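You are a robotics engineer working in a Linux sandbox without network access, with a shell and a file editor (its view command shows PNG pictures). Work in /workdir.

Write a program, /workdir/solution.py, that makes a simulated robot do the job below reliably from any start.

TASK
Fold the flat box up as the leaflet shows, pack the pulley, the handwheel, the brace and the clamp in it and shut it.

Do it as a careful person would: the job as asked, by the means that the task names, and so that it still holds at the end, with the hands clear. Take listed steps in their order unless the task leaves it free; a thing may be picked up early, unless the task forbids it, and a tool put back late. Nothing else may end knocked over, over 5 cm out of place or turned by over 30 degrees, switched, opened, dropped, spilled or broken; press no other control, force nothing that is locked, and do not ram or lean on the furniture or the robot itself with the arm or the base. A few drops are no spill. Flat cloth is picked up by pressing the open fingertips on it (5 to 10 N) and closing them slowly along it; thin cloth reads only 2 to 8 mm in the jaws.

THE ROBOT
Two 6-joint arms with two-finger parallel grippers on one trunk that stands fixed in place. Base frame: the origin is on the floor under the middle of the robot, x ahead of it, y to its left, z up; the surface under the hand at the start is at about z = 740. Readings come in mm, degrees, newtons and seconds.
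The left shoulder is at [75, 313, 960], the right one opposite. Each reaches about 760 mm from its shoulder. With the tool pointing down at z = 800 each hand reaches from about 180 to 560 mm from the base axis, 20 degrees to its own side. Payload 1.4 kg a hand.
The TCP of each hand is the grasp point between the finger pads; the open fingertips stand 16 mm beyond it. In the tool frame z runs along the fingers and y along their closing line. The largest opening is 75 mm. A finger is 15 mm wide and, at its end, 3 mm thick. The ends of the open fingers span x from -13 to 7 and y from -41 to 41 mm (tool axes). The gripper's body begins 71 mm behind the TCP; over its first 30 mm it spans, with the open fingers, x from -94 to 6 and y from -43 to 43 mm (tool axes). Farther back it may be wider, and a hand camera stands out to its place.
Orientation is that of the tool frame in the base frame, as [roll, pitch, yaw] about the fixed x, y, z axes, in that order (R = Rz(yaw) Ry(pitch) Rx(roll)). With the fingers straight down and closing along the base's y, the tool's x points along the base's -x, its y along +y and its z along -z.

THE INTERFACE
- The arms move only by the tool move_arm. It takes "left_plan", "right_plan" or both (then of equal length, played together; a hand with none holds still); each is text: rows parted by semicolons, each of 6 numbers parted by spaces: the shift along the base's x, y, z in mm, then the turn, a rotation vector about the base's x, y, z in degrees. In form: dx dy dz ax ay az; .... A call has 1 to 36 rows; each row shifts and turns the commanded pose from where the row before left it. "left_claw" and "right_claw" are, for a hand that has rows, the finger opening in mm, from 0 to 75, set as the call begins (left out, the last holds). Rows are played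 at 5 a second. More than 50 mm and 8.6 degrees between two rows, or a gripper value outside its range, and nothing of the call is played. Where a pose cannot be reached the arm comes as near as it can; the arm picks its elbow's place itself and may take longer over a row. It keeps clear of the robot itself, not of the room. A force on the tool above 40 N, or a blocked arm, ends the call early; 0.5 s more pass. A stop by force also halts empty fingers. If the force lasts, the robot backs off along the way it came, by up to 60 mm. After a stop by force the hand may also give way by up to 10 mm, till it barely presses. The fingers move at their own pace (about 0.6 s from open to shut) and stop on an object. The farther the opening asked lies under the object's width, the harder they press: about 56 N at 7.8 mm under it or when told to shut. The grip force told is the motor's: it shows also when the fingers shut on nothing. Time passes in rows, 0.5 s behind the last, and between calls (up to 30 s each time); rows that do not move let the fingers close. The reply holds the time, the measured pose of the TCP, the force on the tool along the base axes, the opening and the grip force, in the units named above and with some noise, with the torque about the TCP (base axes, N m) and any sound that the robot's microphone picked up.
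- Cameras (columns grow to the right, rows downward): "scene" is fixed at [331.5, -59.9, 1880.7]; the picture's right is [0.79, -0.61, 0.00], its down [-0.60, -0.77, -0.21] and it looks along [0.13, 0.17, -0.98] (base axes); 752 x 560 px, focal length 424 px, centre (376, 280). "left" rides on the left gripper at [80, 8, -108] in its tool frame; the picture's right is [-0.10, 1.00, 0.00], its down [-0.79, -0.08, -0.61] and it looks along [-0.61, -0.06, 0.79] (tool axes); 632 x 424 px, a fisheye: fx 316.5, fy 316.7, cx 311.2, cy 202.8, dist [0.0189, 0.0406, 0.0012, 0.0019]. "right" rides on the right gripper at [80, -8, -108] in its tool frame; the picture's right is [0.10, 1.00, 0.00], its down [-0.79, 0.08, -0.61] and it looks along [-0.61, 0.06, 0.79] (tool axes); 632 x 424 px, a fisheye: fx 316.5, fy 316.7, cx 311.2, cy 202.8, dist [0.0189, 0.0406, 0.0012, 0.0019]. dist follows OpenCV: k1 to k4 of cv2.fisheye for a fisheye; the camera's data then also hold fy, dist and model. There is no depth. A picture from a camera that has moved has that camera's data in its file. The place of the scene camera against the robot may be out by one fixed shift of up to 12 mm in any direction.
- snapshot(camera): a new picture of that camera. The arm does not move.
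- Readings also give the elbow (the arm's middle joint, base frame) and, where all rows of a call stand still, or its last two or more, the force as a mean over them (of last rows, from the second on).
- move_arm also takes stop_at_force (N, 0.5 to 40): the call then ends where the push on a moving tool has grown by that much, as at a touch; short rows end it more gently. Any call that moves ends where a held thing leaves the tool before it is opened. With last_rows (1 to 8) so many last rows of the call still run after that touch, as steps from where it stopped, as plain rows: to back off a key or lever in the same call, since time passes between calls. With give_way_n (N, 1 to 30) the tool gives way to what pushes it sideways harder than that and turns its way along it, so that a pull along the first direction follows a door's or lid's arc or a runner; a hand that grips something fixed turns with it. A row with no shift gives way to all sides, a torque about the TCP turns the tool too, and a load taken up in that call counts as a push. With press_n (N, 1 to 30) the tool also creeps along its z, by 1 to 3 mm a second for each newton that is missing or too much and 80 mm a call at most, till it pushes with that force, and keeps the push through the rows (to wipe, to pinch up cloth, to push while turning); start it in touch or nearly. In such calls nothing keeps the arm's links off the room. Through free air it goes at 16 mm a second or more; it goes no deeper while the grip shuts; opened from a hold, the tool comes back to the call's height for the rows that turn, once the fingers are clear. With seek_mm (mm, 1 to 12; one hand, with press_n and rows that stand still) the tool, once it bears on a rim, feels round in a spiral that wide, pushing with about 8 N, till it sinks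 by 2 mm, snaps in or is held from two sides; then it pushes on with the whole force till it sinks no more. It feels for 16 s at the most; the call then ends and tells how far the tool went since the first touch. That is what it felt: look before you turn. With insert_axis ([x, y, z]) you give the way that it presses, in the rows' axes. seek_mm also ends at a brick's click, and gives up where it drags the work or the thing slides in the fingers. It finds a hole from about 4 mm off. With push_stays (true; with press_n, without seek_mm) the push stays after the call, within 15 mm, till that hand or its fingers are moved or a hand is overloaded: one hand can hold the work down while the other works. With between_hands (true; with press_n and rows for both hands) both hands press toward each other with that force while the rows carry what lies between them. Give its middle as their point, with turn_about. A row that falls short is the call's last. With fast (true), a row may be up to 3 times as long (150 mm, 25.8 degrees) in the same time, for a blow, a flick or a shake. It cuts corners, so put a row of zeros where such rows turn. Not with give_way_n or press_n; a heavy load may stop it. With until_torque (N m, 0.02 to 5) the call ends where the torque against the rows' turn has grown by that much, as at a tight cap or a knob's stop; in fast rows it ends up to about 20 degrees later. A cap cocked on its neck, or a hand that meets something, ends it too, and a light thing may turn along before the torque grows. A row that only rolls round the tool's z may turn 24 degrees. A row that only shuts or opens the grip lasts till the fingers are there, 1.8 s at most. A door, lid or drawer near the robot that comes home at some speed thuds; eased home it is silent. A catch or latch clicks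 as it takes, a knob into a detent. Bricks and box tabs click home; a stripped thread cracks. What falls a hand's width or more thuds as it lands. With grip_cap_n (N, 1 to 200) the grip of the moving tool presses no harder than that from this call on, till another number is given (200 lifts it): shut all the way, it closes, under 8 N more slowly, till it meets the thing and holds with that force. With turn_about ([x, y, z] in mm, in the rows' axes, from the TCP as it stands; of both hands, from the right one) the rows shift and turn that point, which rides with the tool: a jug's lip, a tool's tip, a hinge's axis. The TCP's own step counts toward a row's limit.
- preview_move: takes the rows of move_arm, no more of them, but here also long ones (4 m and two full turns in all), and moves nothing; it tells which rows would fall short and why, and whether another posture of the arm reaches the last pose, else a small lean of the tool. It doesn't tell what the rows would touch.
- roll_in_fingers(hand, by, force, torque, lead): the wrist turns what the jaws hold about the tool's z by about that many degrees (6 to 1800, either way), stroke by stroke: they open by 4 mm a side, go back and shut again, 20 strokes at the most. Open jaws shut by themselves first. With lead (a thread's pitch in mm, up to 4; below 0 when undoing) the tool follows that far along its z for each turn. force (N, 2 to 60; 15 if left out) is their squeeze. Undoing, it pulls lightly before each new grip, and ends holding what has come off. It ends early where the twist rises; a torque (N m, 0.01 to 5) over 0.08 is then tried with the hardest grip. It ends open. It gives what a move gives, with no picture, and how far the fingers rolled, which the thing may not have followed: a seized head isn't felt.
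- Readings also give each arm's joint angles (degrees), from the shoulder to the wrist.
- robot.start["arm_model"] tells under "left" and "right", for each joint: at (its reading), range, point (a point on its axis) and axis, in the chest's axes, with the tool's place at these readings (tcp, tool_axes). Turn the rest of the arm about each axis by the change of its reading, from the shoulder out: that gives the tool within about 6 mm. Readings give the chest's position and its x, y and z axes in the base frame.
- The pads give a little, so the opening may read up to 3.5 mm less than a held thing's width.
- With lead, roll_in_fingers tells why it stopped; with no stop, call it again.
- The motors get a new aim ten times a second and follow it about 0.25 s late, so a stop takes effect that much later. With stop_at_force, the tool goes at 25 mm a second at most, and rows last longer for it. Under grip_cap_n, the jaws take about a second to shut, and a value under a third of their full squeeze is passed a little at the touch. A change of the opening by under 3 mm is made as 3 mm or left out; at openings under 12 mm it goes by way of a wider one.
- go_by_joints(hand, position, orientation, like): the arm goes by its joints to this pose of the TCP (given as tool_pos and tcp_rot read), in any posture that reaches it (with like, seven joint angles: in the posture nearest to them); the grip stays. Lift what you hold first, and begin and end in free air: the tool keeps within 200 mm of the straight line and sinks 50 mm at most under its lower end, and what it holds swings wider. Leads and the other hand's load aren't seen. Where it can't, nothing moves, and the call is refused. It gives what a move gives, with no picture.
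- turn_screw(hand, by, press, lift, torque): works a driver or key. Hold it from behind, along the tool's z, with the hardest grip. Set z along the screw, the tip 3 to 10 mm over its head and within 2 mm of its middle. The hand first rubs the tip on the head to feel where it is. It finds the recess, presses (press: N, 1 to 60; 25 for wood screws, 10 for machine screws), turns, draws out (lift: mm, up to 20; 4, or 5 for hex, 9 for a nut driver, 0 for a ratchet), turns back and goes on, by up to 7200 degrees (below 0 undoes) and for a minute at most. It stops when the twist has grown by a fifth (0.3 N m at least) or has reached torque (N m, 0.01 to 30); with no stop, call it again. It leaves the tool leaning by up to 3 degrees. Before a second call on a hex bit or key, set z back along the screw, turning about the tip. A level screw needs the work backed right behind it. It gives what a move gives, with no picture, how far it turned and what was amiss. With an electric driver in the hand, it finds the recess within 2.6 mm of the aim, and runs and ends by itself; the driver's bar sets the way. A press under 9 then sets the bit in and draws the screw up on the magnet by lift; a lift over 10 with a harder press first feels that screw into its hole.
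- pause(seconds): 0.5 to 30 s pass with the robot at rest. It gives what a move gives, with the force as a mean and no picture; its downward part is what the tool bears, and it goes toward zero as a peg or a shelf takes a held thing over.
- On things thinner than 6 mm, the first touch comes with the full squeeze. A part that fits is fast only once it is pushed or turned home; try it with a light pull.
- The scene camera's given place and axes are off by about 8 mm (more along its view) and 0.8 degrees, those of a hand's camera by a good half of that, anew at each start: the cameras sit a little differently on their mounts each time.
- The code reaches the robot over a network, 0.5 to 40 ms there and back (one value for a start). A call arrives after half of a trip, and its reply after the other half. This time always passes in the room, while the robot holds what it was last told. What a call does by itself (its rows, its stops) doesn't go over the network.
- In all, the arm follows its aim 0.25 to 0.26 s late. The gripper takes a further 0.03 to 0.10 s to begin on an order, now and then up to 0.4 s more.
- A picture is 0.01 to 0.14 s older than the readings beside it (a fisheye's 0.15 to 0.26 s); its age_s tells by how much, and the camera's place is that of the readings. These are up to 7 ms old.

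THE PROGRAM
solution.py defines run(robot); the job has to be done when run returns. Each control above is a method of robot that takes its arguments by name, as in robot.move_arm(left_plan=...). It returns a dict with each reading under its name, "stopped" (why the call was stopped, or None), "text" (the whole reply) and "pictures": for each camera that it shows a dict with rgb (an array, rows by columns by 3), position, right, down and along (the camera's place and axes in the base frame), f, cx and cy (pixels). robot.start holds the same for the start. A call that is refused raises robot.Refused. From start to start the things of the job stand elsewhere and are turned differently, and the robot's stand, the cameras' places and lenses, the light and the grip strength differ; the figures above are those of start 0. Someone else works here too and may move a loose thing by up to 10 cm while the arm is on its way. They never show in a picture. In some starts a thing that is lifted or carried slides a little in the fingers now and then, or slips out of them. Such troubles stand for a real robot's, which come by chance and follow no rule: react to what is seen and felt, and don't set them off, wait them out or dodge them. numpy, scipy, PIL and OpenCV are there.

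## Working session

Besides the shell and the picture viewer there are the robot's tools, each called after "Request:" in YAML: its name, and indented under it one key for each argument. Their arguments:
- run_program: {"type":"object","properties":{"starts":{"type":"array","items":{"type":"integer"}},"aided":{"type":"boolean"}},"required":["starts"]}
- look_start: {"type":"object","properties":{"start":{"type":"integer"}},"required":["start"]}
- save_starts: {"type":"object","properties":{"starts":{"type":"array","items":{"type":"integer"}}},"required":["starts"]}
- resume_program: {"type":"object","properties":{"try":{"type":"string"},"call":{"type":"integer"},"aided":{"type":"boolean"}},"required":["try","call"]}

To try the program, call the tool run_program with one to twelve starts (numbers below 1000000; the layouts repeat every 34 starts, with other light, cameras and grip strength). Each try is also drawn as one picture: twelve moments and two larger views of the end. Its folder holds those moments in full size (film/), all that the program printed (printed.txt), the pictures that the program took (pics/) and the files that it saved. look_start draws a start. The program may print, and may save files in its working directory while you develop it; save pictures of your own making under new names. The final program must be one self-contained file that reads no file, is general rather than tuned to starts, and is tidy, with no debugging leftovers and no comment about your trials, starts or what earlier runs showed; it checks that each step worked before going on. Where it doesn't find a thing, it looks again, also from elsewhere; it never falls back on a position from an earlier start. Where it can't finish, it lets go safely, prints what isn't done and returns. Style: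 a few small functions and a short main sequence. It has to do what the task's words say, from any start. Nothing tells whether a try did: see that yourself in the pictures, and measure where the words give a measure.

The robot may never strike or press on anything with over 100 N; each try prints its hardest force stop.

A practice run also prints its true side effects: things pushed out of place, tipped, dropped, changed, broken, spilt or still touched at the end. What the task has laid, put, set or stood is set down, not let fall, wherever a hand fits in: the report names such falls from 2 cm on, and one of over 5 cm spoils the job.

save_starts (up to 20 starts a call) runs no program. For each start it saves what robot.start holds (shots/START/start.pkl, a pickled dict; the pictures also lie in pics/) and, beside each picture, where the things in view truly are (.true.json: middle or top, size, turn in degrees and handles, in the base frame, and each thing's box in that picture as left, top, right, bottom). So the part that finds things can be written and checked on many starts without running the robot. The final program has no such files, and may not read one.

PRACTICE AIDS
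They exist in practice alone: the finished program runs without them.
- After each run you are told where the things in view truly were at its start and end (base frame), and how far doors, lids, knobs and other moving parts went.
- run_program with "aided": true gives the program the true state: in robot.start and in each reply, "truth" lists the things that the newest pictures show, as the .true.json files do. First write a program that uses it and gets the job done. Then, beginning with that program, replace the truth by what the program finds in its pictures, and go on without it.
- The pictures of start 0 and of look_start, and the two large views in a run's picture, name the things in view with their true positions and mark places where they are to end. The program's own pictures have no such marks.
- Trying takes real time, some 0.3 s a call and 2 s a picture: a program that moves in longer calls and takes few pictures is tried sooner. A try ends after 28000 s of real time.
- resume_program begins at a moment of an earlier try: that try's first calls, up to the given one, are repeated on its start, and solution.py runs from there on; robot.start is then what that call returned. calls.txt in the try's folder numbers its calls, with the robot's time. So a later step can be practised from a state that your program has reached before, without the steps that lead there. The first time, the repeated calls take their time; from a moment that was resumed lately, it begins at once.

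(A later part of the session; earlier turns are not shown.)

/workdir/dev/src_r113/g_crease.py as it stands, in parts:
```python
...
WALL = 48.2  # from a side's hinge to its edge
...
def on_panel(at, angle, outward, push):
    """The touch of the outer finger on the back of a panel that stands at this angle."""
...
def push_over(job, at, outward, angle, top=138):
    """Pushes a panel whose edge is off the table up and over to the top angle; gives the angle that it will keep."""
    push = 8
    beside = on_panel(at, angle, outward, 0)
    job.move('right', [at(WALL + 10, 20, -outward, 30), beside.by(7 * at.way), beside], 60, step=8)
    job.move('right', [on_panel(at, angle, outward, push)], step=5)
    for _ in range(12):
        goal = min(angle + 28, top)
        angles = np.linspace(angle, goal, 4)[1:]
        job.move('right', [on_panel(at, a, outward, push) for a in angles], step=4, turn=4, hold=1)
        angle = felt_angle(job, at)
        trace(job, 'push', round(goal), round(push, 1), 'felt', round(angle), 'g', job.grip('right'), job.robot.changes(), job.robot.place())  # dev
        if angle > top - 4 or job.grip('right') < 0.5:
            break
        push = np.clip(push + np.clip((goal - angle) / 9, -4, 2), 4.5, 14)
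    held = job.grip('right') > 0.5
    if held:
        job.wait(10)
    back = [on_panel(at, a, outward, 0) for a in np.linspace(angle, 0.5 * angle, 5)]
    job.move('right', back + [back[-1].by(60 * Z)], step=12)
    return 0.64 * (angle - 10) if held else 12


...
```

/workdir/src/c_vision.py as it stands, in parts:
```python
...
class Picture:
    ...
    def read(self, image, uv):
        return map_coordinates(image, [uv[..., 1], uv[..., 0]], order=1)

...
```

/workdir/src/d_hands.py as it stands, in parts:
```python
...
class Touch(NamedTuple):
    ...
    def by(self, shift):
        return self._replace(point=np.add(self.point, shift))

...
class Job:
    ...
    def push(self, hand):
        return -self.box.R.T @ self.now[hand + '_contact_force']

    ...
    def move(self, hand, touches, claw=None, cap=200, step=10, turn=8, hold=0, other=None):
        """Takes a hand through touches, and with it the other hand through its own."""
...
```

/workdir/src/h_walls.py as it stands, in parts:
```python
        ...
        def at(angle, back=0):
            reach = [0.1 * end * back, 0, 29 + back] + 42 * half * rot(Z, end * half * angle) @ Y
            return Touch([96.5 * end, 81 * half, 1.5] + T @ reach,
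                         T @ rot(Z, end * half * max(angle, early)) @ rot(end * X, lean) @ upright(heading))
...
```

```bash
cd /workdir && for d in runs/113_start* runs/109_start*; do awk -v d=${d#runs/} '/ level /{lv=$3} /choose fold_side/{ch=$5$6$7$8} prev~/let_go/ && /push_over r/{print d, ch, "lv", lv, $0; getline; print "                                            ", $0} {prev=$0}' $d/moves.txt | cut -c1-170; done | head -90
```

```text
113_start206 [12,20,18,1] lv 1.8 77 push_over r [-122   44    9] F [ 5 -1 -3] w 59.9 g 0   
                                             78 push_over r [-110   43   10] F [10 -1 -2] w 60.5 g 3   
113_start206 [12,20,-18,1] lv 2.8 120 push_over r [122  46  10] F [ -4  -2 -14] w 59.4 g 0   
                                             121 push_over r [108  46  13] F [-9 -2 -2] w 60.2 g 3   
113_start208 [12,20,18,1] lv 2.4 122 push_over r [-119   47   10] F [ 5 -1  0] w 59.6 g 0   
                                             123 push_over r [-111   46   11] F [10  0 -1] w 60.2 g 3   
113_start208 [12,20,-18,1] lv 4.5 171 push_over r [125  45  13] F [ 1  0 -2] w 59.6 g 0 stopped in row 6 (right hand): the force on the tool passed its limit   
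                                             171 MISHAP fold side near side a hand has met something  [ 414.6 -203.8  174.9]
113_start208 [12,20,-18,1] lv 4.6 198 push_over r [124  44  11] F [ -5   1 -18] w 60.0 g 0   
                                             199 push_over r [121  44  12] F [ -6   0 -14] w 60.8 g 3   
113_start211 [12,20,18,1] lv 1.4 79 push_over r [-119   46   10] F [ 5 -1 -3] w 59.8 g 0   
                                             80 push_over r [-111   45   10] F [10 -1 -2] w 60.2 g 3   
113_start211 [12,20,-18,1] lv 1.9 132 push_over r [123  46   8] F [ -5  -2 -27] w 59.8 g 0   
                                             133 push_over r [120  47   9] F [-11  -2 -22] w 60.5 g 3   
113_start215 [12,20,18,1] lv 2.4 77 push_over r [-119   43   11] F [ 6  0 -1] w 60.2 g 0   
                                             78 push_over r [-109   43   11] F [ 4  0 -2] w 60.5 g 3   
113_start215 [12,20,-18,1] lv 2.3 120 push_over r [114  45  11] F [-2  1  0] w 59.7 g 0   
                                             121 push_over r [109  46  12] F [-2 -1  2] w 60.2 g 3   
113_start216 [12,20,18,1] lv 0.3 62 push_over r [-119   45    9] F [ 7 -1  0] w 60.1 g 1   
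                                             63 push_over r [-108   44   10] F [ 1  0 -1] w 60.5 g 3   
113_start216 [12,20,-18,1] lv 2.1 105 push_over r [122  46   9] F [ -3   0 -19] w 60.1 g 0   
                                             106 push_over r [109  46  11] F [-5 -2 -9] w 60.5 g 3   
113_start219 [12,20,18,1] lv 0.6 80 push_over r [-121   47    9] F [ 4 -1 -4] w 60.0 g 0   
                                             81 push_over r [-109   47   10] F [ 8 -2 -5] w 60.4 g 2   
113_start219 [12,20,-18,1] lv 1.8 123 push_over r [124  47   8] F [ -6  -1 -27] w 59.7 g 0   
                                             124 push_over r [120  47   9] F [-15   0 -27] w 60.3 g 3   
113_start220 [12,20,18,1] lv 0.7 80 push_over r [-116   45    9] F [ 5 -1  0] w 60.1 g 0   
                                             81 push_over r [-108   45   10] F [ 7  0 -2] w 60.4 g 3   
113_start220 [12,20,-18,1] lv 2.3 127 push_over r [117  47  11] F [-2  0 -2] w 60.1 g 0   
                                             128 push_over r [109  46  13] F [-8 -1  0] w 60.4 g 3   
113_start222 [12,20,18,1] lv 1.3 92 push_over r [-119   44    9] F [ 6 -2 -1] w 60.1 g 0   
                                             93 push_over r [-109   44   10] F [ 6  0 -1] w 60.6 g 3   
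113_start222 [12,20,-18,1] lv 1.9 136 push_over r [112  45  11] F [-2  0 -1] w 60.1 g 0   
                                             137 push_over r [107  45  13] F [-7  1 -2] w 60.6 g 3   
113_start223 [12,20,18,1] lv 1.3 79 push_over r [-116   44   10] F [ 5 -1  0] w 59.6 g 0   
                                             80 push_over r [-109   45    9] F [ 2  1 -2] w 60.2 g 3   
113_start223 [12,20,-18,1] lv 2.3 122 push_over r [118  43  11] F [ 0  0 -2] w 59.7 g 0 stopped in row 5 (right hand): the force on the tool passed its limit   
                                             122 MISHAP fold side near side a hand has met something  [ 413.  -198.8 -177.3]
113_start223 [12,20,-18,1] lv 2.3 157 push_over r [117  43  12] F [-2  1  0] w 59.6 g 0   
                                             158 push_over r [109  43  13] F [-6  0  0] w 60.2 g 3   {'near side': 13}
113_start224 [12,20,18,1] lv 1.8 78 push_over r [-120   45   11] F [ 6 -1  0] w 60.1 g 0   
                                             79 push_over r [-110   45   11] F [ 5  0 -2] w 60.6 g 3   
113_start224 [12,20,-18,1] lv 2.7 120 push_over r [116  48  12] F [-2  2 -1] w 59.5 g 0   
                                             121 push_over r [108  48  14] F [-5  0  1] w 60.1 g 3   
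113_start233 [12,20,18,1] lv 1.0 144 push_over r [-121   46    9] F [ 6 -2 -2] w 59.8 g 0   
                                             145 push_over r [-111   46    9] F [ 7 -2 -6] w 60.1 g 3   
113_start233 [12,20,-18,1] lv 1.9 194 push_over r [123  45   8] F [ -6  -1 -29] w 60.1 g 0   
                                             195 push_over r [119  46   9] F [-11  -1 -16] w 60.8 g 3   
113_start236 [12,20,18,1] lv 2.1 109 push_over r [-118   45   11] F [-1  0  0] w 59.8 g 1   
                                             110 push_over r [-109   45   11] F [ 2  0 -3] w 60.3 g 3   
113_start236 [12,20,-18,1] lv 2.8 152 push_over r [114  46  11] F [-3  0 -2] w 59.6 g 0   
                                             153 push_over r [110  46  12] F [-8 -2 -3] w 60.0 g 3   
109_start112 [12,20,18,1] lv 0.6 71 push_over r [-121   46    9] F [ 5 -2 -1] w 59.7 g 0   
                                             72 push_over r [-109   46    9] F [ 8 -2 -3] w 60.4 g 3   
109_start112 [12,20,-18,1] lv 2.0 114 push_over r [122  46   9] F [ -6   0 -16] w 60.0 g 0   
                                             115 push_over r [119  45  10] F [ -7   1 -18] w 60.4 g 3   
109_start123 [12,20,18,1] lv 1.4 77 push_over r [-121   43   10] F [ 6 -1 -2] w 60.0 g 0   
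                                             78 push_over r [-109   43   11] F [ 5  0 -3] w 60.4 g 3   
109_start123 [12,20,-18,1] lv 2.3 121 push_over r [116  43  10] F [-4  0 -3] w 60.0 g 0   
                                             122 push_over r [109  45  11] F [-8 -1  2] w 60.6 g 4   
109_start46 [12,20,18,1] lv 0.6 62 push_over r [-118   42    9] F [ 5 -2 -2] w 60.1 g 1   
                                             63 push_over r [-108   42   10] F [ 3  1 -3] w 60.5 g 3   
109_start46 [12,20,-18,1] lv 2.7 105 push_over r [122  45  10] F [ -1  -1 -13] w 60.1 g 0   
                                             106 push_over r [109  46  13] F [-6  0 -3] w 60.5 g 3   
109_start60 [12,20,18,1] lv 1.3 94 push_over r [-114   43   11] F [-6  1 -1] w 59.5 g 0   
                                             95 push_over r [-110   44   10] F [ 9 -1  0] w 60.2 g 3   
109_start60 [12,20,-18,1] lv 2.2 136 push_over r [118  47  10] F [-4  0 -8] w 60.2 g 0   
                                             137 push_over r [108  46  12] F [-7 -1 -2] w 60.5 g 3   
109_start69 [12,20,18,1] lv 1.7 78 push_over r [-119   44   10] F [6 0 2] w 59.9 g 0   
                                             79 push_over r [-109   43   12] F [ 4  0 -1] w 60.3 g 3   
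109_start69 [12,20,-18,1] lv 2.5 122 push_over r [116  45  10] F [-2  0 -1] w 59.6 g 0   
                                             123 push_over r [109  45  13] F [-8 -1  2] w 60.3 g 3   
109_start74 [12,20,18,1] lv 1.3 78 push_over r [-118   42   10] F [6 0 0] w 60.1 g 0   
                                             79 push_over r [-108   43   11] F [ 9  0 -1] w 60.5 g 3   
109_start74 [12,20,-18,1] lv 2.6 127 push_over r [121  46  10] F [-4  0 -9] w 59.8 g 0   
                                             128 push_over r [109  45  12] F [-10  -2  -1] w 60.3 g 3   
109_start76 [12,20,18,1] lv 1.0 120 push_over r [-120   46    9] F [ 4 -1 -2] w 59.6 g 0   
                                             121 push_over r [-110   46   10] F [ 8 -2 -2] w 59.9 g 3   
109_start76 [12,20,-18,1] lv 2.0 163 push_over r [116  45  11] F [2 1 1] w 59.9 g 0   
                                             164 push_over r [109  44  13] F [-8  0 -2] w 60.7 g 3   
109_start77 [12,20,18,1] lv 1.4 83 push_over r [-119   47   10] F [ 5 -1 -2] w 59.6 g 0   
                                             84 push_over r [-109   46   11] F [ 7 -1 -1] w 60.0 g 3   
109_start77 [12,20,-18,1] lv 1.9 128 push_over r [116  44  11] F [-2  0 -2] w 59.6 g 0   
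                                             129 push_over r [109  45  14] F [-6  1  0] w 60.0 g 3   
109_start86 [12,20,18,1] lv 1.3 78 push_over r [-115   46   11] F [ 4 -1  0] w 59.5 g 0   
                                             79 push_over r [-110   47   10] F [10 -2  0] w 60.2 g 4   
109_start86 [12,20,-18,1] lv 2.4 124 push_over r [112  45  11] F [-2  0 -2] w 60.2 g 0   
                                             125 push_over r [108  45  13] F [-6  0  0] w 60.5 g 4   
109_start92 [12,20,18,1] lv 1.0 77 push_over r [-123   42    9] F [ 4  0 -3] w 60.0 g 0   
                                             78 push_over r [-109   42   10] F [ 2 -1 -3] w 60.5 g 3   
```

```bash
cd /workdir && python3 - <<'E'
def sub(f,a,b):
    s=open(f).read(); assert s.count(a)==1,(f,a,s.count(a)); open(f,'w').write(s.replace(a,b))
sub('src/g_crease.py',"""    beside = on_panel(at, angle, outward, 0)
    job.move('right', [at(WALL + 10, 20, -outward, 30), beside.by(7 * at.way), beside], 60, step=8)
    job.move('right', [on_panel(at, angle, outward, push)], step=5)
""","""    job.move('right', [at(WALL + 10, 20, -outward, 30), on_panel(at, angle, outward, 0).by(7 * at.way + 3 * Z)], 60, step=8)
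    at.origin[2] += np.clip(-(job.push('right')[2] + 1) / 3, 0, 4)  # the finger may be on the table already
    beside = on_panel(at, angle, outward, 0)
    job.move('right', [beside.by(5 * at.way), beside, on_panel(at, angle, outward, push)], step=5)
""")
E
sh dev/mk.sh dev/all.py; python3 -c "
for l in (23,25,27,28,30,31): print(l+34*7)"
```

```text
261
263
265
266
268
269
```

Request:
run_program:
  starts: [211,222,224,261,263,265,266,268,269,208,223,247]
  aided: true

```text
start 211: the program ran to its end; ended at 1228 s after 527 calls; force stops 0; side effects: none; picture: runs/115_start211/film.png
truly, at the start (base frame, mm): flat box middle [379.0, -200.0, 741.0], turned 155.0 degrees; pulley middle [414.0, 257.0, 753.0], turned -126.0 degrees; flat box inside top [378.0, -201.0, 743.0], turned 155.0 degrees; handwheel middle [368.0, 194.0, 753.0], turned -116.0 degrees; brace middle [477.0, 211.0, 753.0], turned -134.0 degrees; clamp middle [431.0, 148.0, 753.0], turned -101.0 degrees; flat box right front ear middle [316.0, -49.0, 741.0], turned to -0.0 degrees (shut 90.0, open 0.0); flat box right side middle [269.0, -148.0, 741.0], turned to 0.0 degrees (shut 90.0, open 0.0); flat box front wall middle [425.0, -101.0, 741.0], turned to -0.0 degrees (shut 90.0, open 0.0); flat box wall top middle [436.0, -77.0, 741.0], turned to -0.0 degrees (shut 90.0, open 0.0); flat box inner wall middle [448.0, -52.0, 741.0], turned to -0.0 degrees (shut 90.0, open 0.0); flat box right back ear middle [224.0, -246.0, 741.0], turned to 0.0 degrees (shut 90.0, open 0.0); order tray middle [423.0, 202.0, 745.0], turned -126.0 degrees; flat box back wall middle [333.0, -298.0, 741.0], turned to -0.0 degrees (shut 90.0, open 0.0); flat box left front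 ear middle [535.0, -151.0, 741.0], turned to -0.0 degrees (shut 90.0, open 0.0); flat box left side middle [488.0, -251.0, 741.0], turned to 0.0 degrees (shut 90.0, open 0.0)
truly, at the end (base frame, mm): flat box middle [356.0, -64.0, 741.0], turned 180.0 degrees; pulley middle [396.0, -98.0, 752.0], turned 146.0 degrees; flat box inside top [356.0, -66.0, 743.0], turned 180.0 degrees; handwheel middle [313.0, -92.0, 752.0], turned 149.0 degrees; brace middle [312.0, -45.0, 752.0], turned 180.0 degrees; clamp middle [399.0, -42.0, 752.0], turned -90.0 degrees; folded teal t-shirt middle [411.0, -741.0, 771.0], turned -89.0 degrees; folded teal t-shirt middle [420.0, -737.0, 750.0], turned -91.0 degrees; fan carrier middle [586.0, 539.0, 764.0], turned 0.0 degrees; flat box right back ear middle [286.0, -145.0, 766.0], turned to 89.5 degrees (shut 90.0, open 0.0); flat box back wall middle [356.0, -149.0, 766.0], turned to 88.9 degrees (shut 90.0, open 0.0); order tray middle [423.0, 202.0, 745.0], turned -126.0 degrees
truly, parts that move: flat box right front ear turns from 90 (shut) to 0 (open) degrees: -0 at the start, -24.6 to 145.6 on the way, 89.6 at the end; flat box right side turns from 90 (shut) to 0 (open) degrees: 0 at the start, 0 to 145.5 on the way, 89.5 at the end; flat box front wall turns from 90 (shut) to 0 (open) degrees: -0 at the start, -2.5 to 90.7 on the way, 89.4 at the end; flat box wall top turns from 90 (shut) to 0 (open) degrees: -0 at the start, -0.3 to 96.9 on the way, 89.1 at the end; flat box inner wall turns from 90 (shut) to 0 (open) degrees: -0 at the start, -0 to 107.9 on the way, 90 at the end; flat box right back ear turns from 90 (shut) to 0 (open) degrees: 0 at the start, -24.5 to 153.4 on the way, 89.5 at the end; flat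 box back wall turns from 90 (shut) to 0 (open) degrees: -0 at the start, -1.2 to 90.5 on the way, 88.9 at the end; flat box left front ear turns from 90 (shut) to 0 (open) degrees: -0 at the start, -2.9 to 144.4 on the way, 89.6 at the end

start 222: the program ran to its end; ended at 402 s after 188 calls; force stops 0; side effects: flatbox on the floor; picture: runs/115_start222/film.png
truly, at the start (base frame, mm): flat box middle [517.0, -354.0, 741.0], turned -161.0 degrees; pulley middle [380.0, 63.0, 753.0], turned -113.0 degrees; flat box inside top [517.0, -355.0, 743.0], turned -161.0 degrees; handwheel middle [350.0, -8.0, 753.0], turned -103.0 degrees; brace middle [452.0, 33.0, 753.0], turned -121.0 degrees; clamp middle [422.0, -39.0, 753.0], turned -88.0 degrees; flat box right front ear middle [366.0, -290.0, 741.0], turned to -0.0 degrees (shut 90.0, open 0.0); order tray middle [401.0, 12.0, 745.0], turned -113.0 degrees; flat box inner wall middle [462.0, -201.0, 741.0], turned to -0.0 degrees (shut 90.0, open 0.0); flat box wall top middle [471.0, -226.0, 741.0], turned to -0.0 degrees (shut 90.0, open 0.0); flat box front wall middle [480.0, -252.0, 741.0], turned to -0.0 degrees (shut 90.0, open 0.0); flat box right side middle [403.0, -394.0, 741.0], turned to 0.0 degrees (shut 90.0, open 0.0); flat box left front ear middle [594.0, -210.0, 741.0], turned to -0.0 degrees (shut 90.0, open 0.0); flat box right back ear middle [439.0, -495.0, 741.0], turned to 0.0 degrees (shut 90.0, open 0.0)
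truly, at the end (base frame, mm): flat box middle [117.0, -328.0, 50.0], turned 7.0 degrees; pulley middle [380.0, 63.0, 753.0], turned -113.0 degrees; handwheel middle [350.0, -8.0, 753.0], turned -103.0 degrees; brace middle [452.0, 33.0, 753.0], turned -121.0 degrees; clamp middle [422.0, -39.0, 753.0], turned -88.0 degrees; fan carrier middle [636.0, 439.0, 764.0], turned 0.0 degrees; folded teal t-shirt middle [461.0, -841.0, 771.0], turned -89.0 degrees
truly, parts that move: flat box right front ear turns from 90 (shut) to 0 (open) degrees: -0 at the start, -0.1 to 0.2 on the way, 0.2 at the end; flat box inner wall turns from 90 (shut) to 0 (open) degrees: -0 at the start, -0 to -0 on the way, 0 at the end; flat box wall top turns from 90 (shut) to 0 (open) degrees: -0 at the start, -0 to -0 on the way, 0 at the end; flat box front wall turns from 90 (shut) to 0 (open) degrees: -0 at the start, -0 to 0.1 on the way, 0 at the end; flat box right side turns from 90 (shut) to 0 (open) degrees: 0 at the start, 0 to 0.3 on the way, 0.3 at the end; flat box left front ear turns from 90 (shut) to 0 (open) degrees: -0 at the start, -5.1 to -0 on the way, -1.1 at the end; flat box right back ear turns from 90 (shut) to 0 (open) degrees: 0 at the start, 0 to 0.3 on the way, 0.3 at the end; flat box right lid wing turns from 90 (shut) to 0 (open) degrees: 0 at the start, 0 to 0.2 on the way, 0.2 at the end
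calibrate left: the box has been moved
fold side near side: the box is not as expected
fold side near side: the box is not to be seen
fold side near side: the box is not to be seen
fold side near side: the box is not to be seen
fold side near side: the box is not to be seen

start 224: the program ran to its end; ended at 1281 s after 549 calls; force stops 0; side effects: none; picture: runs/115_start224/film.png
truly, at the start (base frame, mm): flat box middle [472.0, -234.0, 741.0], turned -158.0 degrees; pulley middle [520.0, 214.0, 753.0], turned -114.0 degrees; flat box inside top [473.0, -236.0, 743.0], turned -158.0 degrees; handwheel middle [489.0, 143.0, 753.0], turned -104.0 degrees; brace middle [592.0, 183.0, 753.0], turned -122.0 degrees; clamp middle [560.0, 111.0, 753.0], turned -89.0 degrees; flat box right front ear middle [320.0, -176.0, 741.0], turned to -0.0 degrees (shut 90.0, open 0.0); flat box right side middle [360.0, -279.0, 741.0], turned to 0.0 degrees (shut 90.0, open 0.0); flat box front wall middle [432.0, -133.0, 741.0], turned to -0.0 degrees (shut 90.0, open 0.0); flat box wall top middle [422.0, -108.0, 741.0], turned to -0.0 degrees (shut 90.0, open 0.0); flat box inner wall middle [412.0, -83.0, 741.0], turned to -0.0 degrees (shut 90.0, open 0.0); flat box right back ear middle [400.0, -379.0, 741.0], turned to 0.0 degrees (shut 90.0, open 0.0); flat box back wall middle [512.0, -335.0, 741.0], turned to -0.0 degrees (shut 90.0, open 0.0); flat box left front ear middle [544.0, -87.0, 741.0], turned to -0.0 degrees (shut 90.0, open 0.0); flat box left side middle [584.0, -190.0, 741.0], turned to 0.0 degrees (shut 90.0, open 0.0); flat box left back ear middle [624.0, -290.0, 741.0], turned to 0.0 degrees (shut 90.0, open 0.0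)
truly, at the end (base frame, mm): flat box middle [345.0, -62.0, 741.0], turned 180.0 degrees; pulley middle [390.0, -90.0, 752.0], turned 167.0 degrees; flat box inside top [345.0, -64.0, 743.0], turned 180.0 degrees; handwheel middle [305.0, -88.0, 752.0], turned -152.0 degrees; brace middle [308.0, -40.0, 752.0], turned 177.0 degrees; clamp middle [389.0, -35.0, 752.0], turned -105.0 degrees; flat box right back ear middle [275.0, -143.0, 766.0], turned to 89.5 degrees (shut 90.0, open 0.0); folded teal t-shirt middle [461.0, -791.0, 771.0], turned -89.0 degrees; flat box back wall middle [344.0, -148.0, 766.0], turned to 87.5 degrees (shut 90.0, open 0.0); folded teal t-shirt middle [469.0, -787.0, 750.0], turned -91.0 degrees; fan carrier middle [636.0, 489.0, 764.0], turned 0.0 degrees
truly, parts that move: flat box right front ear turns from 90 (shut) to 0 (open) degrees: -0 at the start, -4.6 to 145.6 on the way, 89.6 at the end; flat box right side turns from 90 (shut) to 0 (open) degrees: 0 at the start, 0 to 136.7 on the way, 89.7 at the end; flat box front wall turns from 90 (shut) to 0 (open) degrees: -0 at the start, -0.1 to 90.7 on the way, 89.4 at the end; flat box wall top turns from 90 (shut) to 0 (open) degrees: -0 at the start, -0.3 to 96.8 on the way, 86.6 at the end; flat box inner wall turns from 90 (shut) to 0 (open) degrees: -0 at the start, -0 to 111.5 on the way, 92.5 at the end; flat box right back ear turns from 90 (shut) to 0 (open) degrees: 0 at the start, -4.6 to 153.2 on the way, 89.5 at the end; flat box back wall turns from 90 (shut) to 0 (open) degrees: -0 at the start, -0.6 to 90.5 on the way, 87.5 at the end; flat box left front ear turns from 90 (shut) to 0 (open) degrees: -0 at the start, -2.1 to 145.6 on the way, 89.6 at the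 end
pack brace: the brace has gone

start 261: the program ran to its end; ended at 1253 s after 534 calls; force stops 0; side effects: none; picture: runs/115_start261/film.png
truly, at the start (base frame, mm): flat box middle [378.0, -112.0, 741.0], turned -142.0 degrees; pulley middle [351.0, 199.0, 753.0], turned 13.0 degrees; flat box inside top [379.0, -114.0, 743.0], turned -142.0 degrees; handwheel middle [427.0, 216.0, 753.0], turned 23.0 degrees; brace middle [334.0, 275.0, 753.0], turned 5.0 degrees; clamp middle [410.0, 293.0, 753.0], turned 38.0 degrees; flat box wall top middle [294.0, -6.0, 741.0], turned to -0.0 degrees (shut 90.0, open 0.0); flat box front wall middle [311.0, -28.0, 741.0], turned to -0.0 degrees (shut 90.0, open 0.0); flat box inner wall middle [277.0, 15.0, 741.0], turned to -0.0 degrees (shut 90.0, open 0.0); order tray middle [380.0, 246.0, 745.0], turned 13.0 degrees; flat box right front ear middle [215.0, -101.0, 741.0], turned to -0.0 degrees (shut 90.0, open 0.0); flat box left front ear middle [404.0, 49.0, 741.0], turned to -0.0 degrees (shut 90.0, open 0.0); flat box right side middle [283.0, -187.0, 741.0], turned to 0.0 degrees (shut 90.0, open 0.0); flat box left side middle [473.0, -37.0, 741.0], turned to 0.0 degrees (shut 90.0, open 0.0); flat box back wall middle [445.0, -197.0, 741.0], turned to -0.0 degrees (shut 90.0, open 0.0); flat box right back ear middle [350.0, -272.0, 741.0], turned to 0.0 degrees (shut 90.0, open 0.0)
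truly, at the end (base frame, mm): flat box middle [364.0, -75.0, 741.0], turned 178.0 degrees; pulley middle [405.0, -104.0, 752.0], turned -67.0 degrees; flat box inside top [364.0, -77.0, 743.0], turned 178.0 degrees; handwheel middle [322.0, -105.0, 752.0], turned -33.0 degrees; brace middle [319.0, -57.0, 752.0], turned -92.0 degrees; clamp middle [406.0, -49.0, 752.0], turned -93.0 degrees; folded teal t-shirt middle [359.0, -651.0, 771.0], turned -93.0 degrees; folded teal t-shirt middle [368.0, -651.0, 750.0], turned -96.0 degrees; order tray middle [380.0, 246.0, 745.0], turned 13.0 degrees; flat box right back ear middle [291.0, -153.0, 766.0], turned to 89.4 degrees (shut 90.0, open 0.0); flat box back wall middle [361.0, -160.0, 766.0], turned to 87.6 degrees (shut 90.0, open 0.0)
truly, parts that move: flat box wall top turns from 90 (shut) to 0 (open) degrees: -0 at the start, -0.3 to 96.8 on the way, 90.2 at the end; flat box front wall turns from 90 (shut) to 0 (open) degrees: -0 at the start, -1.2 to 90.7 on the way, 89.4 at the end; flat box inner wall turns from 90 (shut) to 0 (open) degrees: -0 at the start, -0 to 110.6 on the way, 89 at the end; flat box right front ear turns from 90 (shut) to 0 (open) degrees: -0 at the start, -5.6 to 145.6 on the way, 89.6 at the end; flat box left front ear turns from 90 (shut) to 0 (open) degrees: -0 at the start, -2.5 to 145.4 on the way, 89.6 at the end; flat box right side turns from 90 (shut) to 0 (open) degrees: 0 at the start, 0 to 137.2 on the way, 89.6 at the end; flat box left side turns from 90 (shut) to 0 (open) degrees: 0 at the start, 0 to 135.7 on the way, 89.6 at the end; flat box back wall turns from 90 (shut) to 0 (open) degrees: -0 at the start, -0.7 to 90.5 on the way, 87.6 at the end

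start 263: the program ran to its end; ended at 1205 s after 504 calls; force stops 0; side effects: none; picture: runs/115_start263/film.png
truly, at the start (base frame, mm): flat box middle [354.0, -129.0, 741.0], turned -143.0 degrees; pulley middle [525.0, 358.0, 753.0], turned 149.0 degrees; flat box inside top [355.0, -130.0, 743.0], turned -143.0 degrees; handwheel middle [459.0, 398.0, 753.0], turned 159.0 degrees; brace middle [485.0, 291.0, 753.0], turned 141.0 degrees; clamp middle [418.0, 332.0, 753.0], turned 174.0 degrees; flat box wall top middle [272.0, -21.0, 741.0], turned to -0.0 degrees (shut 90.0, open 0.0); flat box front wall middle [289.0, -43.0, 741.0], turned to -0.0 degrees (shut 90.0, open 0.0); flat box inner wall middle [256.0, 0.0, 741.0], turned to -0.0 degrees (shut 90.0, open 0.0); flat box right front ear middle [192.0, -115.0, 741.0], turned to -0.0 degrees (shut 90.0, open 0.0); order tray middle [472.0, 345.0, 745.0], turned 149.0 degrees; flat box left front ear middle [383.0, 32.0, 741.0], turned to -0.0 degrees (shut 90.0, open 0.0); flat box right side middle [259.0, -202.0, 741.0], turned to 0.0 degrees (shut 90.0, open 0.0); flat box left side middle [450.0, -55.0, 741.0], turned to 0.0 degrees (shut 90.0, open 0.0); flat box back wall middle [420.0, -215.0, 741.0], turned to -0.0 degrees (shut 90.0, open 0.0); flat box right back ear middle [324.0, -287.0, 741.0], turned to 0.0 degrees (shut 90.0, open 0.0)
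truly, at the end (base frame, mm): flat box middle [363.0, -76.0, 741.0], turned 178.0 degrees; pulley middle [406.0, -103.0, 752.0], turned 54.0 degrees; flat box inside top [363.0, -78.0, 743.0], turned 178.0 degrees; handwheel middle [323.0, -102.0, 752.0], turned 29.0 degrees; brace middle [321.0, -39.0, 752.0], turned 88.0 degrees; clamp middle [408.0, -51.0, 752.0], turned 88.0 degrees; folded teal t-shirt middle [410.0, -655.0, 771.0], turned -91.0 degrees; folded teal t-shirt middle [419.0, -653.0, 750.0], turned -94.0 degrees; order tray middle [472.0, 345.0, 745.0], turned 149.0 degrees; flat box right back ear middle [290.0, -154.0, 766.0], turned to 89.5 degrees (shut 90.0, open 0.0); fan carrier middle [586.0, 639.0, 764.0], turned 0.0 degrees; flat box back wall middle [359.0, -161.0, 766.0], turned to 87.5 degrees (shut 90.0, open 0.0)
truly, parts that move: flat box wall top turns from 90 (shut) to 0 (open) degrees: -0 at the start, -0.2 to 96.9 on the way, 89 at the end; flat box front wall turns from 90 (shut) to 0 (open) degrees: -0 at the start, -1 to 90.7 on the way, 89.4 at the end; flat box inner wall turns from 90 (shut) to 0 (open) degrees: -0 at the start, -0 to 111.1 on the way, 90.2 at the end; flat box right front ear turns from 90 (shut) to 0 (open) degrees: -0 at the start, -5 to 145.9 on the way, 89.6 at the end; flat box left front ear turns from 90 (shut) to 0 (open) degrees: -0 at the start, -0.8 to 145.4 on the way, 89.6 at the end; flat box right side turns from 90 (shut) to 0 (open) degrees: 0 at the start, 0 to 136.9 on the way, 89.6 at the end; flat box left side turns from 90 (shut) to 0 (open) degrees: 0 at the start, 0 to 134.3 on the way, 89.6 at the end; flat box back wall turns from 90 (shut) to 0 (open) degrees: -0 at the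 start, -0.6 to 90.5 on the way, 87.5 at the end

start 265: the program ran to its end; ended at 1212 s after 513 calls; force stops 0; side effects: none; picture: runs/115_start265/film.png
truly, at the start (base frame, mm): flat box middle [369.0, -207.0, 741.0], turned 162.0 degrees; pulley middle [520.0, 119.0, 753.0], turned 111.0 degrees; flat box inside top [368.0, -209.0, 743.0], turned 162.0 degrees; handwheel middle [492.0, 192.0, 753.0], turned 121.0 degrees; brace middle [447.0, 91.0, 753.0], turned 103.0 degrees; clamp middle [419.0, 164.0, 753.0], turned 136.0 degrees; flat box right side middle [254.0, -171.0, 741.0], turned to 0.0 degrees (shut 90.0, open 0.0); flat box right front ear middle [287.0, -66.0, 741.0], turned to -0.0 degrees (shut 90.0, open 0.0); flat box front wall middle [401.0, -104.0, 741.0], turned to -0.0 degrees (shut 90.0, open 0.0); flat box wall top middle [410.0, -78.0, 741.0], turned to -0.0 degrees (shut 90.0, open 0.0); flat box inner wall middle [418.0, -52.0, 741.0], turned to -0.0 degrees (shut 90.0, open 0.0); flat box right back ear middle [221.0, -273.0, 741.0], turned to 0.0 degrees (shut 90.0, open 0.0); flat box back wall middle [336.0, -310.0, 741.0], turned to -0.0 degrees (shut 90.0, open 0.0); fan carrier middle [536.0, 489.0, 764.0], turned 0.0 degrees; flat box left side middle [484.0, -244.0, 741.0], turned to 0.0 degrees (shut 90.0, open 0.0); flat box left front ear middle [517.0, -139.0, 741.0], turned to -0.0 degrees (shut 90.0, open 0.0)
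truly, at the end (base frame, mm): flat box middle [369.0, -73.0, 741.0], turned -180.0 degrees; pulley middle [411.0, -102.0, 752.0], turned 46.0 degrees; flat box inside top [369.0, -75.0, 743.0], turned -180.0 degrees; handwheel middle [328.0, -104.0, 752.0], turned 30.0 degrees; brace middle [324.0, -39.0, 752.0], turned 0.0 degrees; clamp middle [410.0, -49.0, 752.0], turned 91.0 degrees; fan carrier middle [536.0, 489.0, 764.0], turned 0.0 degrees; folded teal t-shirt middle [361.0, -791.0, 771.0], turned -89.0 degrees; folded teal t-shirt middle [370.0, -787.0, 750.0], turned -91.0 degrees; flat box right back ear middle [300.0, -154.0, 766.0], turned to 89.4 degrees (shut 90.0, open 0.0); flat box back wall middle [369.0, -158.0, 766.0], turned to 87.5 degrees (shut 90.0, open 0.0); flat box right lid wing middle [277.0, -78.0, 768.0], turned to 89.9 degrees (shut 90.0, open 0.0)
truly, parts that move: flat box right side turns from 90 (shut) to 0 (open) degrees: 0 at the start, 0 to 136.7 on the way, 89.6 at the end; flat box right front ear turns from 90 (shut) to 0 (open) degrees: -0 at the start, -4.5 to 145.4 on the way, 89.6 at the end; flat box front wall turns from 90 (shut) to 0 (open) degrees: -0 at the start, -0.1 to 90.7 on the way, 89.4 at the end; flat box wall top turns from 90 (shut) to 0 (open) degrees: -0 at the start, -0.3 to 97.3 on the way, 90.8 at the end; flat box inner wall turns from 90 (shut) to 0 (open) degrees: -0 at the start, -0 to 107.3 on the way, 88.3 at the end; flat box right back ear turns from 90 (shut) to 0 (open) degrees: 0 at the start, -4.5 to 154 on the way, 89.4 at the end; flat box back wall turns from 90 (shut) to 0 (open) degrees: -0 at the start, -0.6 to 90.5 on the way, 87.5 at the end; flat box left side turns from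 90 (shut) to 0 (open) degrees: 0 at the start, 0 to 136 on the way, 89.6 at the end
pack clamp: the clamp has gone

start 266: the program ran to its end; ended at 1177 s after 506 calls; force stops 0; side effects: none; picture: runs/115_start266/film.png
truly, at the start (base frame, mm): flat box middle [358.0, -179.0, 741.0], turned 148.0 degrees; pulley middle [515.0, 179.0, 753.0], turned 134.0 degrees; flat box inside top [357.0, -181.0, 743.0], turned 148.0 degrees; handwheel middle [461.0, 235.0, 753.0], turned 144.0 degrees; brace middle [459.0, 125.0, 753.0], turned 126.0 degrees; clamp middle [405.0, 181.0, 753.0], turned 159.0 degrees; order tray middle [460.0, 180.0, 745.0], turned 134.0 degrees; flat box right side middle [256.0, -115.0, 741.0], turned to 0.0 degrees (shut 90.0, open 0.0); flat box right front ear middle [315.0, -22.0, 741.0], turned to -0.0 degrees (shut 90.0, open 0.0); flat box front wall middle [416.0, -88.0, 741.0], turned to -0.0 degrees (shut 90.0, open 0.0); flat box right back ear middle [199.0, -206.0, 741.0], turned to 0.0 degrees (shut 90.0, open 0.0); flat box wall top middle [431.0, -65.0, 741.0], turned to -0.0 degrees (shut 90.0, open 0.0); flat box inner wall middle [445.0, -42.0, 741.0], turned to -0.0 degrees (shut 90.0, open 0.0); flat box back wall middle [301.0, -271.0, 741.0], turned to -0.0 degrees (shut 90.0, open 0.0); flat box left side middle [460.0, -244.0, 741.0], turned to 0.0 degrees (shut 90.0, open 0.0); flat box right lid wing middle [150.0, -302.0, 741.0], turned to 0.0 degrees (shut 90.0, open 0.0)
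truly, at the end (base frame, mm): flat box middle [364.0, -69.0, 741.0], turned -180.0 degrees; pulley middle [406.0, -98.0, 752.0], turned 56.0 degrees; flat box inside top [364.0, -70.0, 743.0], turned -180.0 degrees; handwheel middle [325.0, -101.0, 752.0], turned 90.0 degrees; brace middle [322.0, -32.0, 752.0], turned 88.0 degrees; clamp middle [409.0, -39.0, 752.0], turned 89.0 degrees; fan carrier middle [586.0, 489.0, 764.0], turned 0.0 degrees; folded teal t-shirt middle [411.0, -791.0, 771.0], turned -89.0 degrees; flat box right back ear middle [295.0, -150.0, 766.0], turned to 89.4 degrees (shut 90.0, open 0.0); folded teal t-shirt middle [420.0, -787.0, 750.0], turned -91.0 degrees; flat box back wall middle [364.0, -154.0, 766.0], turned to 88.1 degrees (shut 90.0, open 0.0); order tray middle [460.0, 180.0, 745.0], turned 134.0 degrees
truly, parts that move: flat box right side turns from 90 (shut) to 0 (open) degrees: 0 at the start, 0 to 136 on the way, 89.6 at the end; flat box right front ear turns from 90 (shut) to 0 (open) degrees: -0 at the start, -3.2 to 145.2 on the way, 89.6 at the end; flat box front wall turns from 90 (shut) to 0 (open) degrees: -0 at the start, -0.1 to 90.7 on the way, 89.4 at the end; flat box right back ear turns from 90 (shut) to 0 (open) degrees: 0 at the start, -3.2 to 153.4 on the way, 89.4 at the end; flat box wall top turns from 90 (shut) to 0 (open) degrees: -0 at the start, -0.3 to 97.2 on the way, 87.7 at the end; flat box inner wall turns from 90 (shut) to 0 (open) degrees: -0 at the start, -0 to 110.7 on the way, 91.4 at the end; flat box back wall turns from 90 (shut) to 0 (open) degrees: -0 at the start, -1.1 to 90.5 on the way, 88.1 at the end; flat box left side turns from 90 (shut) to 0 (open) degrees: 0 at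 the start, 0 to 136 on the way, 89.5 at the end

start 268: the program ran to its end; ended at 1160 s after 497 calls; force stops 0; side effects: none; picture: runs/115_start268/film.png
truly, at the start (base frame, mm): flat box middle [486.0, -251.0, 742.0], turned -177.0 degrees; pulley middle [490.0, 118.0, 753.0], turned 40.0 degrees; flat box inside top [486.0, -253.0, 744.0], turned -177.0 degrees; handwheel middle [550.0, 168.0, 753.0], turned 50.0 degrees; brace middle [440.0, 178.0, 753.0], turned 32.0 degrees; clamp middle [500.0, 228.0, 753.0], turned 65.0 degrees; flat box right front ear middle [360.0, -148.0, 742.0], turned to -0.0 degrees (shut 90.0, open 0.0); flat box right side middle [366.0, -258.0, 742.0], turned to 0.0 degrees (shut 90.0, open 0.0); flat box inner wall middle [477.0, -89.0, 742.0], turned to -0.0 degrees (shut 90.0, open 0.0); flat box wall top middle [479.0, -116.0, 742.0], turned to -0.0 degrees (shut 90.0, open 0.0); flat box front wall middle [480.0, -143.0, 742.0], turned to -0.0 degrees (shut 90.0, open 0.0); fan carrier middle [586.0, 489.0, 764.0], turned 0.0 degrees; flat box right back ear middle [372.0, -365.0, 742.0], turned to 0.0 degrees (shut 90.0, open 0.0); flat box left front ear middle [600.0, -135.0, 743.0], turned to -0.0 degrees (shut 90.0, open 0.0); flat box back wall middle [492.0, -359.0, 742.0], turned to -0.0 degrees (shut 90.0, open 0.0); flat box left side middle [606.0, -245.0, 743.0], turned to 0.1 degrees (shut 90.0, open 0.0)
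truly, at the end (base frame, mm): flat box middle [358.0, -64.0, 741.0], turned 178.0 degrees; pulley middle [399.0, -95.0, 752.0], turned -25.0 degrees; flat box inside top [358.0, -66.0, 743.0], turned 178.0 degrees; handwheel middle [314.0, -95.0, 752.0], turned -32.0 degrees; brace middle [315.0, -26.0, 752.0], turned -3.0 degrees; clamp middle [401.0, -41.0, 752.0], turned -92.0 degrees; fan carrier middle [586.0, 489.0, 764.0], turned 0.0 degrees; folded teal t-shirt middle [411.0, -791.0, 771.0], turned -89.0 degrees; folded teal t-shirt middle [420.0, -787.0, 750.0], turned -91.0 degrees; flat box right back ear middle [286.0, -143.0, 766.0], turned to 89.4 degrees (shut 90.0, open 0.0); flat box back wall middle [355.0, -149.0, 766.0], turned to 87.5 degrees (shut 90.0, open 0.0); order tray middle [495.0, 173.0, 745.0], turned 40.0 degrees
truly, parts that move: flat box right front ear turns from 90 (shut) to 0 (open) degrees: -0 at the start, -3.5 to 145.5 on the way, 89.6 at the end; flat box right side turns from 90 (shut) to 0 (open) degrees: 0 at the start, 0 to 136.2 on the way, 89.6 at the end; flat box inner wall turns from 90 (shut) to 0 (open) degrees: -0 at the start, -0 to 108.3 on the way, 89.5 at the end; flat box wall top turns from 90 (shut) to 0 (open) degrees: -0 at the start, -0.2 to 96.6 on the way, 89.7 at the end; flat box front wall turns from 90 (shut) to 0 (open) degrees: -0 at the start, -1 to 90.7 on the way, 89.4 at the end; flat box right back ear turns from 90 (shut) to 0 (open) degrees: 0 at the start, -3.5 to 153.7 on the way, 89.4 at the end; flat box left front ear turns from 90 (shut) to 0 (open) degrees: -0 at the start, -2.7 to 145.2 on the way, 89.6 at the end; flat box back wall turns from 90 (shut) to 0 (open) degrees: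 -0 at the start, -0.6 to 90.5 on the way, 87.5 at the end

start 269: the program ran to its end; ended at 1164 s after 494 calls; force stops 0; side effects: none; picture: runs/115_start269/film.png
truly, at the start (base frame, mm): flat box middle [379.0, -100.0, 741.0], turned 162.0 degrees; pulley middle [329.0, 195.0, 753.0], turned -9.0 degrees; flat box inside top [378.0, -102.0, 743.0], turned 162.0 degrees; handwheel middle [406.0, 182.0, 753.0], turned 1.0 degrees; brace middle [341.0, 272.0, 753.0], turned -17.0 degrees; clamp middle [418.0, 259.0, 753.0], turned 16.0 degrees; flat box right side middle [264.0, -64.0, 741.0], turned to 0.0 degrees (shut 90.0, open 0.0); order tray middle [373.0, 227.0, 745.0], turned -9.0 degrees; flat box right front ear middle [297.0, 41.0, 741.0], turned to -0.0 degrees (shut 90.0, open 0.0); flat box right back ear middle [231.0, -166.0, 741.0], turned to 0.0 degrees (shut 90.0, open 0.0); flat box front wall middle [411.0, 3.0, 741.0], turned to -0.0 degrees (shut 90.0, open 0.0); flat box wall top middle [419.0, 29.0, 741.0], turned to -0.0 degrees (shut 90.0, open 0.0); flat box inner wall middle [428.0, 55.0, 741.0], turned to 0.0 degrees (shut 90.0, open 0.0); flat box back wall middle [346.0, -203.0, 741.0], turned to -0.0 degrees (shut 90.0, open 0.0); flat box right lid wing middle [209.0, -271.0, 741.0], turned to 0.0 degrees (shut 90.0, open 0.0); flat box left side middle [494.0, -136.0, 741.0], turned to 0.0 degrees (shut 90.0, open 0.0)
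truly, at the end (base frame, mm): flat box middle [362.0, -78.0, 741.0], turned 177.0 degrees; pulley middle [405.0, -105.0, 752.0], turned -74.0 degrees; flat box inside top [362.0, -80.0, 743.0], turned 177.0 degrees; handwheel middle [323.0, -103.0, 752.0], turned -92.0 degrees; brace middle [321.0, -60.0, 752.0], turned -92.0 degrees; clamp middle [407.0, -52.0, 752.0], turned -94.0 degrees; folded teal t-shirt middle [411.0, -691.0, 771.0], turned -89.0 degrees; folded teal t-shirt middle [420.0, -687.0, 750.0], turned -91.0 degrees; order tray middle [373.0, 227.0, 745.0], turned -9.0 degrees; fan carrier middle [586.0, 589.0, 764.0], turned 0.0 degrees; flat box right back ear middle [289.0, -156.0, 766.0], turned to 89.4 degrees (shut 90.0, open 0.0); flat box back wall middle [358.0, -163.0, 766.0], turned to 87.5 degrees (shut 90.0, open 0.0)
truly, parts that move: flat box right side turns from 90 (shut) to 0 (open) degrees: 0 at the start, 0 to 136.6 on the way, 89.6 at the end; flat box right front ear turns from 90 (shut) to 0 (open) degrees: -0 at the start, -4.4 to 145.6 on the way, 89.6 at the end; flat box right back ear turns from 90 (shut) to 0 (open) degrees: 0 at the start, -4.4 to 153.4 on the way, 89.4 at the end; flat box front wall turns from 90 (shut) to 0 (open) degrees: -0 at the start, -0.2 to 90.7 on the way, 89.4 at the end; flat box wall top turns from 90 (shut) to 0 (open) degrees: -0 at the start, -0.2 to 96.9 on the way, 87.7 at the end; flat box inner wall turns from 90 (shut) to 0 (open) degrees: 0 at the start, 0 to 111.1 on the way, 91.4 at the end; flat box back wall turns from 90 (shut) to 0 (open) degrees: -0 at the start, -0.8 to 90.5 on the way, 87.5 at the end; flat box right lid wing turns from 90 (shut) to 0 (open) degrees: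 0 at the start, 0 to 152.2 on the way, 90.3 at the end

start 208: the program ran to its end; ended at 1509 s after 641 calls; force stops 0; side effects: none; picture: runs/115_start208/film.png
truly, at the start (base frame, mm): flat box middle [480.0, -304.0, 742.0], turned -19.0 degrees; pulley middle [301.0, 205.0, 753.0], turned -88.0 degrees; flat box inside top [481.0, -303.0, 744.0], turned -19.0 degrees; handwheel middle [303.0, 127.0, 753.0], turned -78.0 degrees; brace middle [379.0, 207.0, 753.0], turned -96.0 degrees; clamp middle [381.0, 129.0, 753.0], turned -63.0 degrees; order tray middle [341.0, 167.0, 745.0], turned -88.0 degrees; flat box left lid wing middle [444.0, -66.0, 742.0], turned to 0.0 degrees (shut 90.0, open 0.0); flat box left back ear middle [401.0, -163.0, 742.0], turned to -0.0 degrees (shut 90.0, open 0.0); flat box left side middle [366.0, -265.0, 742.0], turned to 0.1 degrees (shut 90.0, open 0.0); flat box lid flap middle [580.0, -11.0, 742.0], turned to -0.0 degrees (shut 90.0, open 0.0); flat box back wall middle [515.0, -202.0, 742.0], turned to -0.1 degrees (shut 90.0, open 0.0); flat box left front ear middle [331.0, -370.0, 742.0], turned to 0.0 degrees (shut 90.0, open 0.0); flat box lid middle [548.0, -104.0, 742.0], turned to -0.0 degrees (shut 90.0, open 0.0); flat box front wall middle [445.0, -407.0, 742.0], turned to -0.0 degrees (shut 90.0, open 0.0); flat box wall top middle [436.0, -433.0, 742.0], turned to -0.0 degrees (shut 90.0, open 0.0)
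truly, at the end (base frame, mm): flat box middle [361.0, -72.0, 741.0], turned 179.0 degrees; flat box inside top [361.0, -73.0, 743.0], turned 179.0 degrees; brace middle [316.0, -55.0, 752.0], turned 178.0 degrees; clamp middle [404.0, -47.0, 752.0], turned -91.0 degrees; fan carrier middle [586.0, 489.0, 764.0], turned 0.0 degrees; folded teal t-shirt middle [411.0, -791.0, 771.0], turned -89.0 degrees; folded teal t-shirt middle [420.0, -787.0, 750.0], turned -91.0 degrees; order tray middle [341.0, 167.0, 745.0], turned -88.0 degrees; flat box right back ear middle [290.0, -151.0, 766.0], turned to 89.6 degrees (shut 90.0, open 0.0); flat box back wall middle [359.0, -157.0, 766.0], turned to 87.5 degrees (shut 90.0, open 0.0)
truly, parts that move: flat box left lid wing turns from 90 (shut) to 0 (open) degrees: 0 at the start, 0 to 152.8 on the way, 90.5 at the end; flat box left back ear turns from 90 (shut) to 0 (open) degrees: -0 at the start, -0.9 to 152.6 on the way, 89.5 at the end; flat box left side turns from 90 (shut) to 0 (open) degrees: 0.1 at the start, -0.2 to 134.7 on the way, 89.6 at the end; flat box lid flap turns from 90 (shut) to 0 (open) degrees: -0 at the start, -14.6 to 121.2 on the way, 84.8 at the end; flat box back wall turns from 90 (shut) to 0 (open) degrees: -0.1 at the start, -0.6 to 90.5 on the way, 87.5 at the end; flat box left front ear turns from 90 (shut) to 0 (open) degrees: 0 at the start, -0.9 to 146.3 on the way, 89.6 at the end; flat box lid turns from 90 (shut) to 0 (open) degrees: -0 at the start, -0.6 to 94.9 on the way, 94.9 at the end; flat box front wall turns from 90 (shut) to 0 (open) degrees: -0 at the start, -0.4 to 90.7 on the way, 89.4 at the end

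start 223: the program ran to its end; ended at 1231 s after 517 calls; force stops 0; side effects: none; picture: runs/115_start223/film.png
truly, at the start (base frame, mm): flat box middle [372.0, -102.0, 742.0], turned -135.0 degrees; pulley middle [441.0, 287.0, 753.0], turned -48.0 degrees; flat box inside top [373.0, -103.0, 743.0], turned -135.0 degrees; handwheel middle [493.0, 228.0, 753.0], turned -38.0 degrees; brace middle [499.0, 339.0, 753.0], turned -56.0 degrees; clamp middle [551.0, 281.0, 753.0], turned -23.0 degrees; flat box front wall middle [296.0, -25.0, 742.0], turned to -0.0 degrees (shut 90.0, open 0.0); flat box wall top middle [277.0, -5.0, 742.0], turned to 0.0 degrees (shut 90.0, open 0.0); flat box inner wall middle [258.0, 14.0, 742.0], turned to 0.0 degrees (shut 90.0, open 0.0); flat box right front ear middle [209.0, -108.0, 742.0], turned to -0.0 degrees (shut 90.0, open 0.0); flat box right side middle [287.0, -187.0, 742.0], turned to -0.0 degrees (shut 90.0, open 0.0); flat box left front ear middle [381.0, 61.0, 742.0], turned to -0.0 degrees (shut 90.0, open 0.0); flat box left side middle [458.0, -17.0, 742.0], turned to -0.0 degrees (shut 90.0, open 0.0); order tray middle [496.0, 284.0, 745.0], turned -48.0 degrees; flat box back wall middle [448.0, -179.0, 742.0], turned to 0.0 degrees (shut 90.0, open 0.0); flat box right back ear middle [362.0, -263.0, 742.0], turned to 0.0 degrees (shut 90.0, open 0.0)
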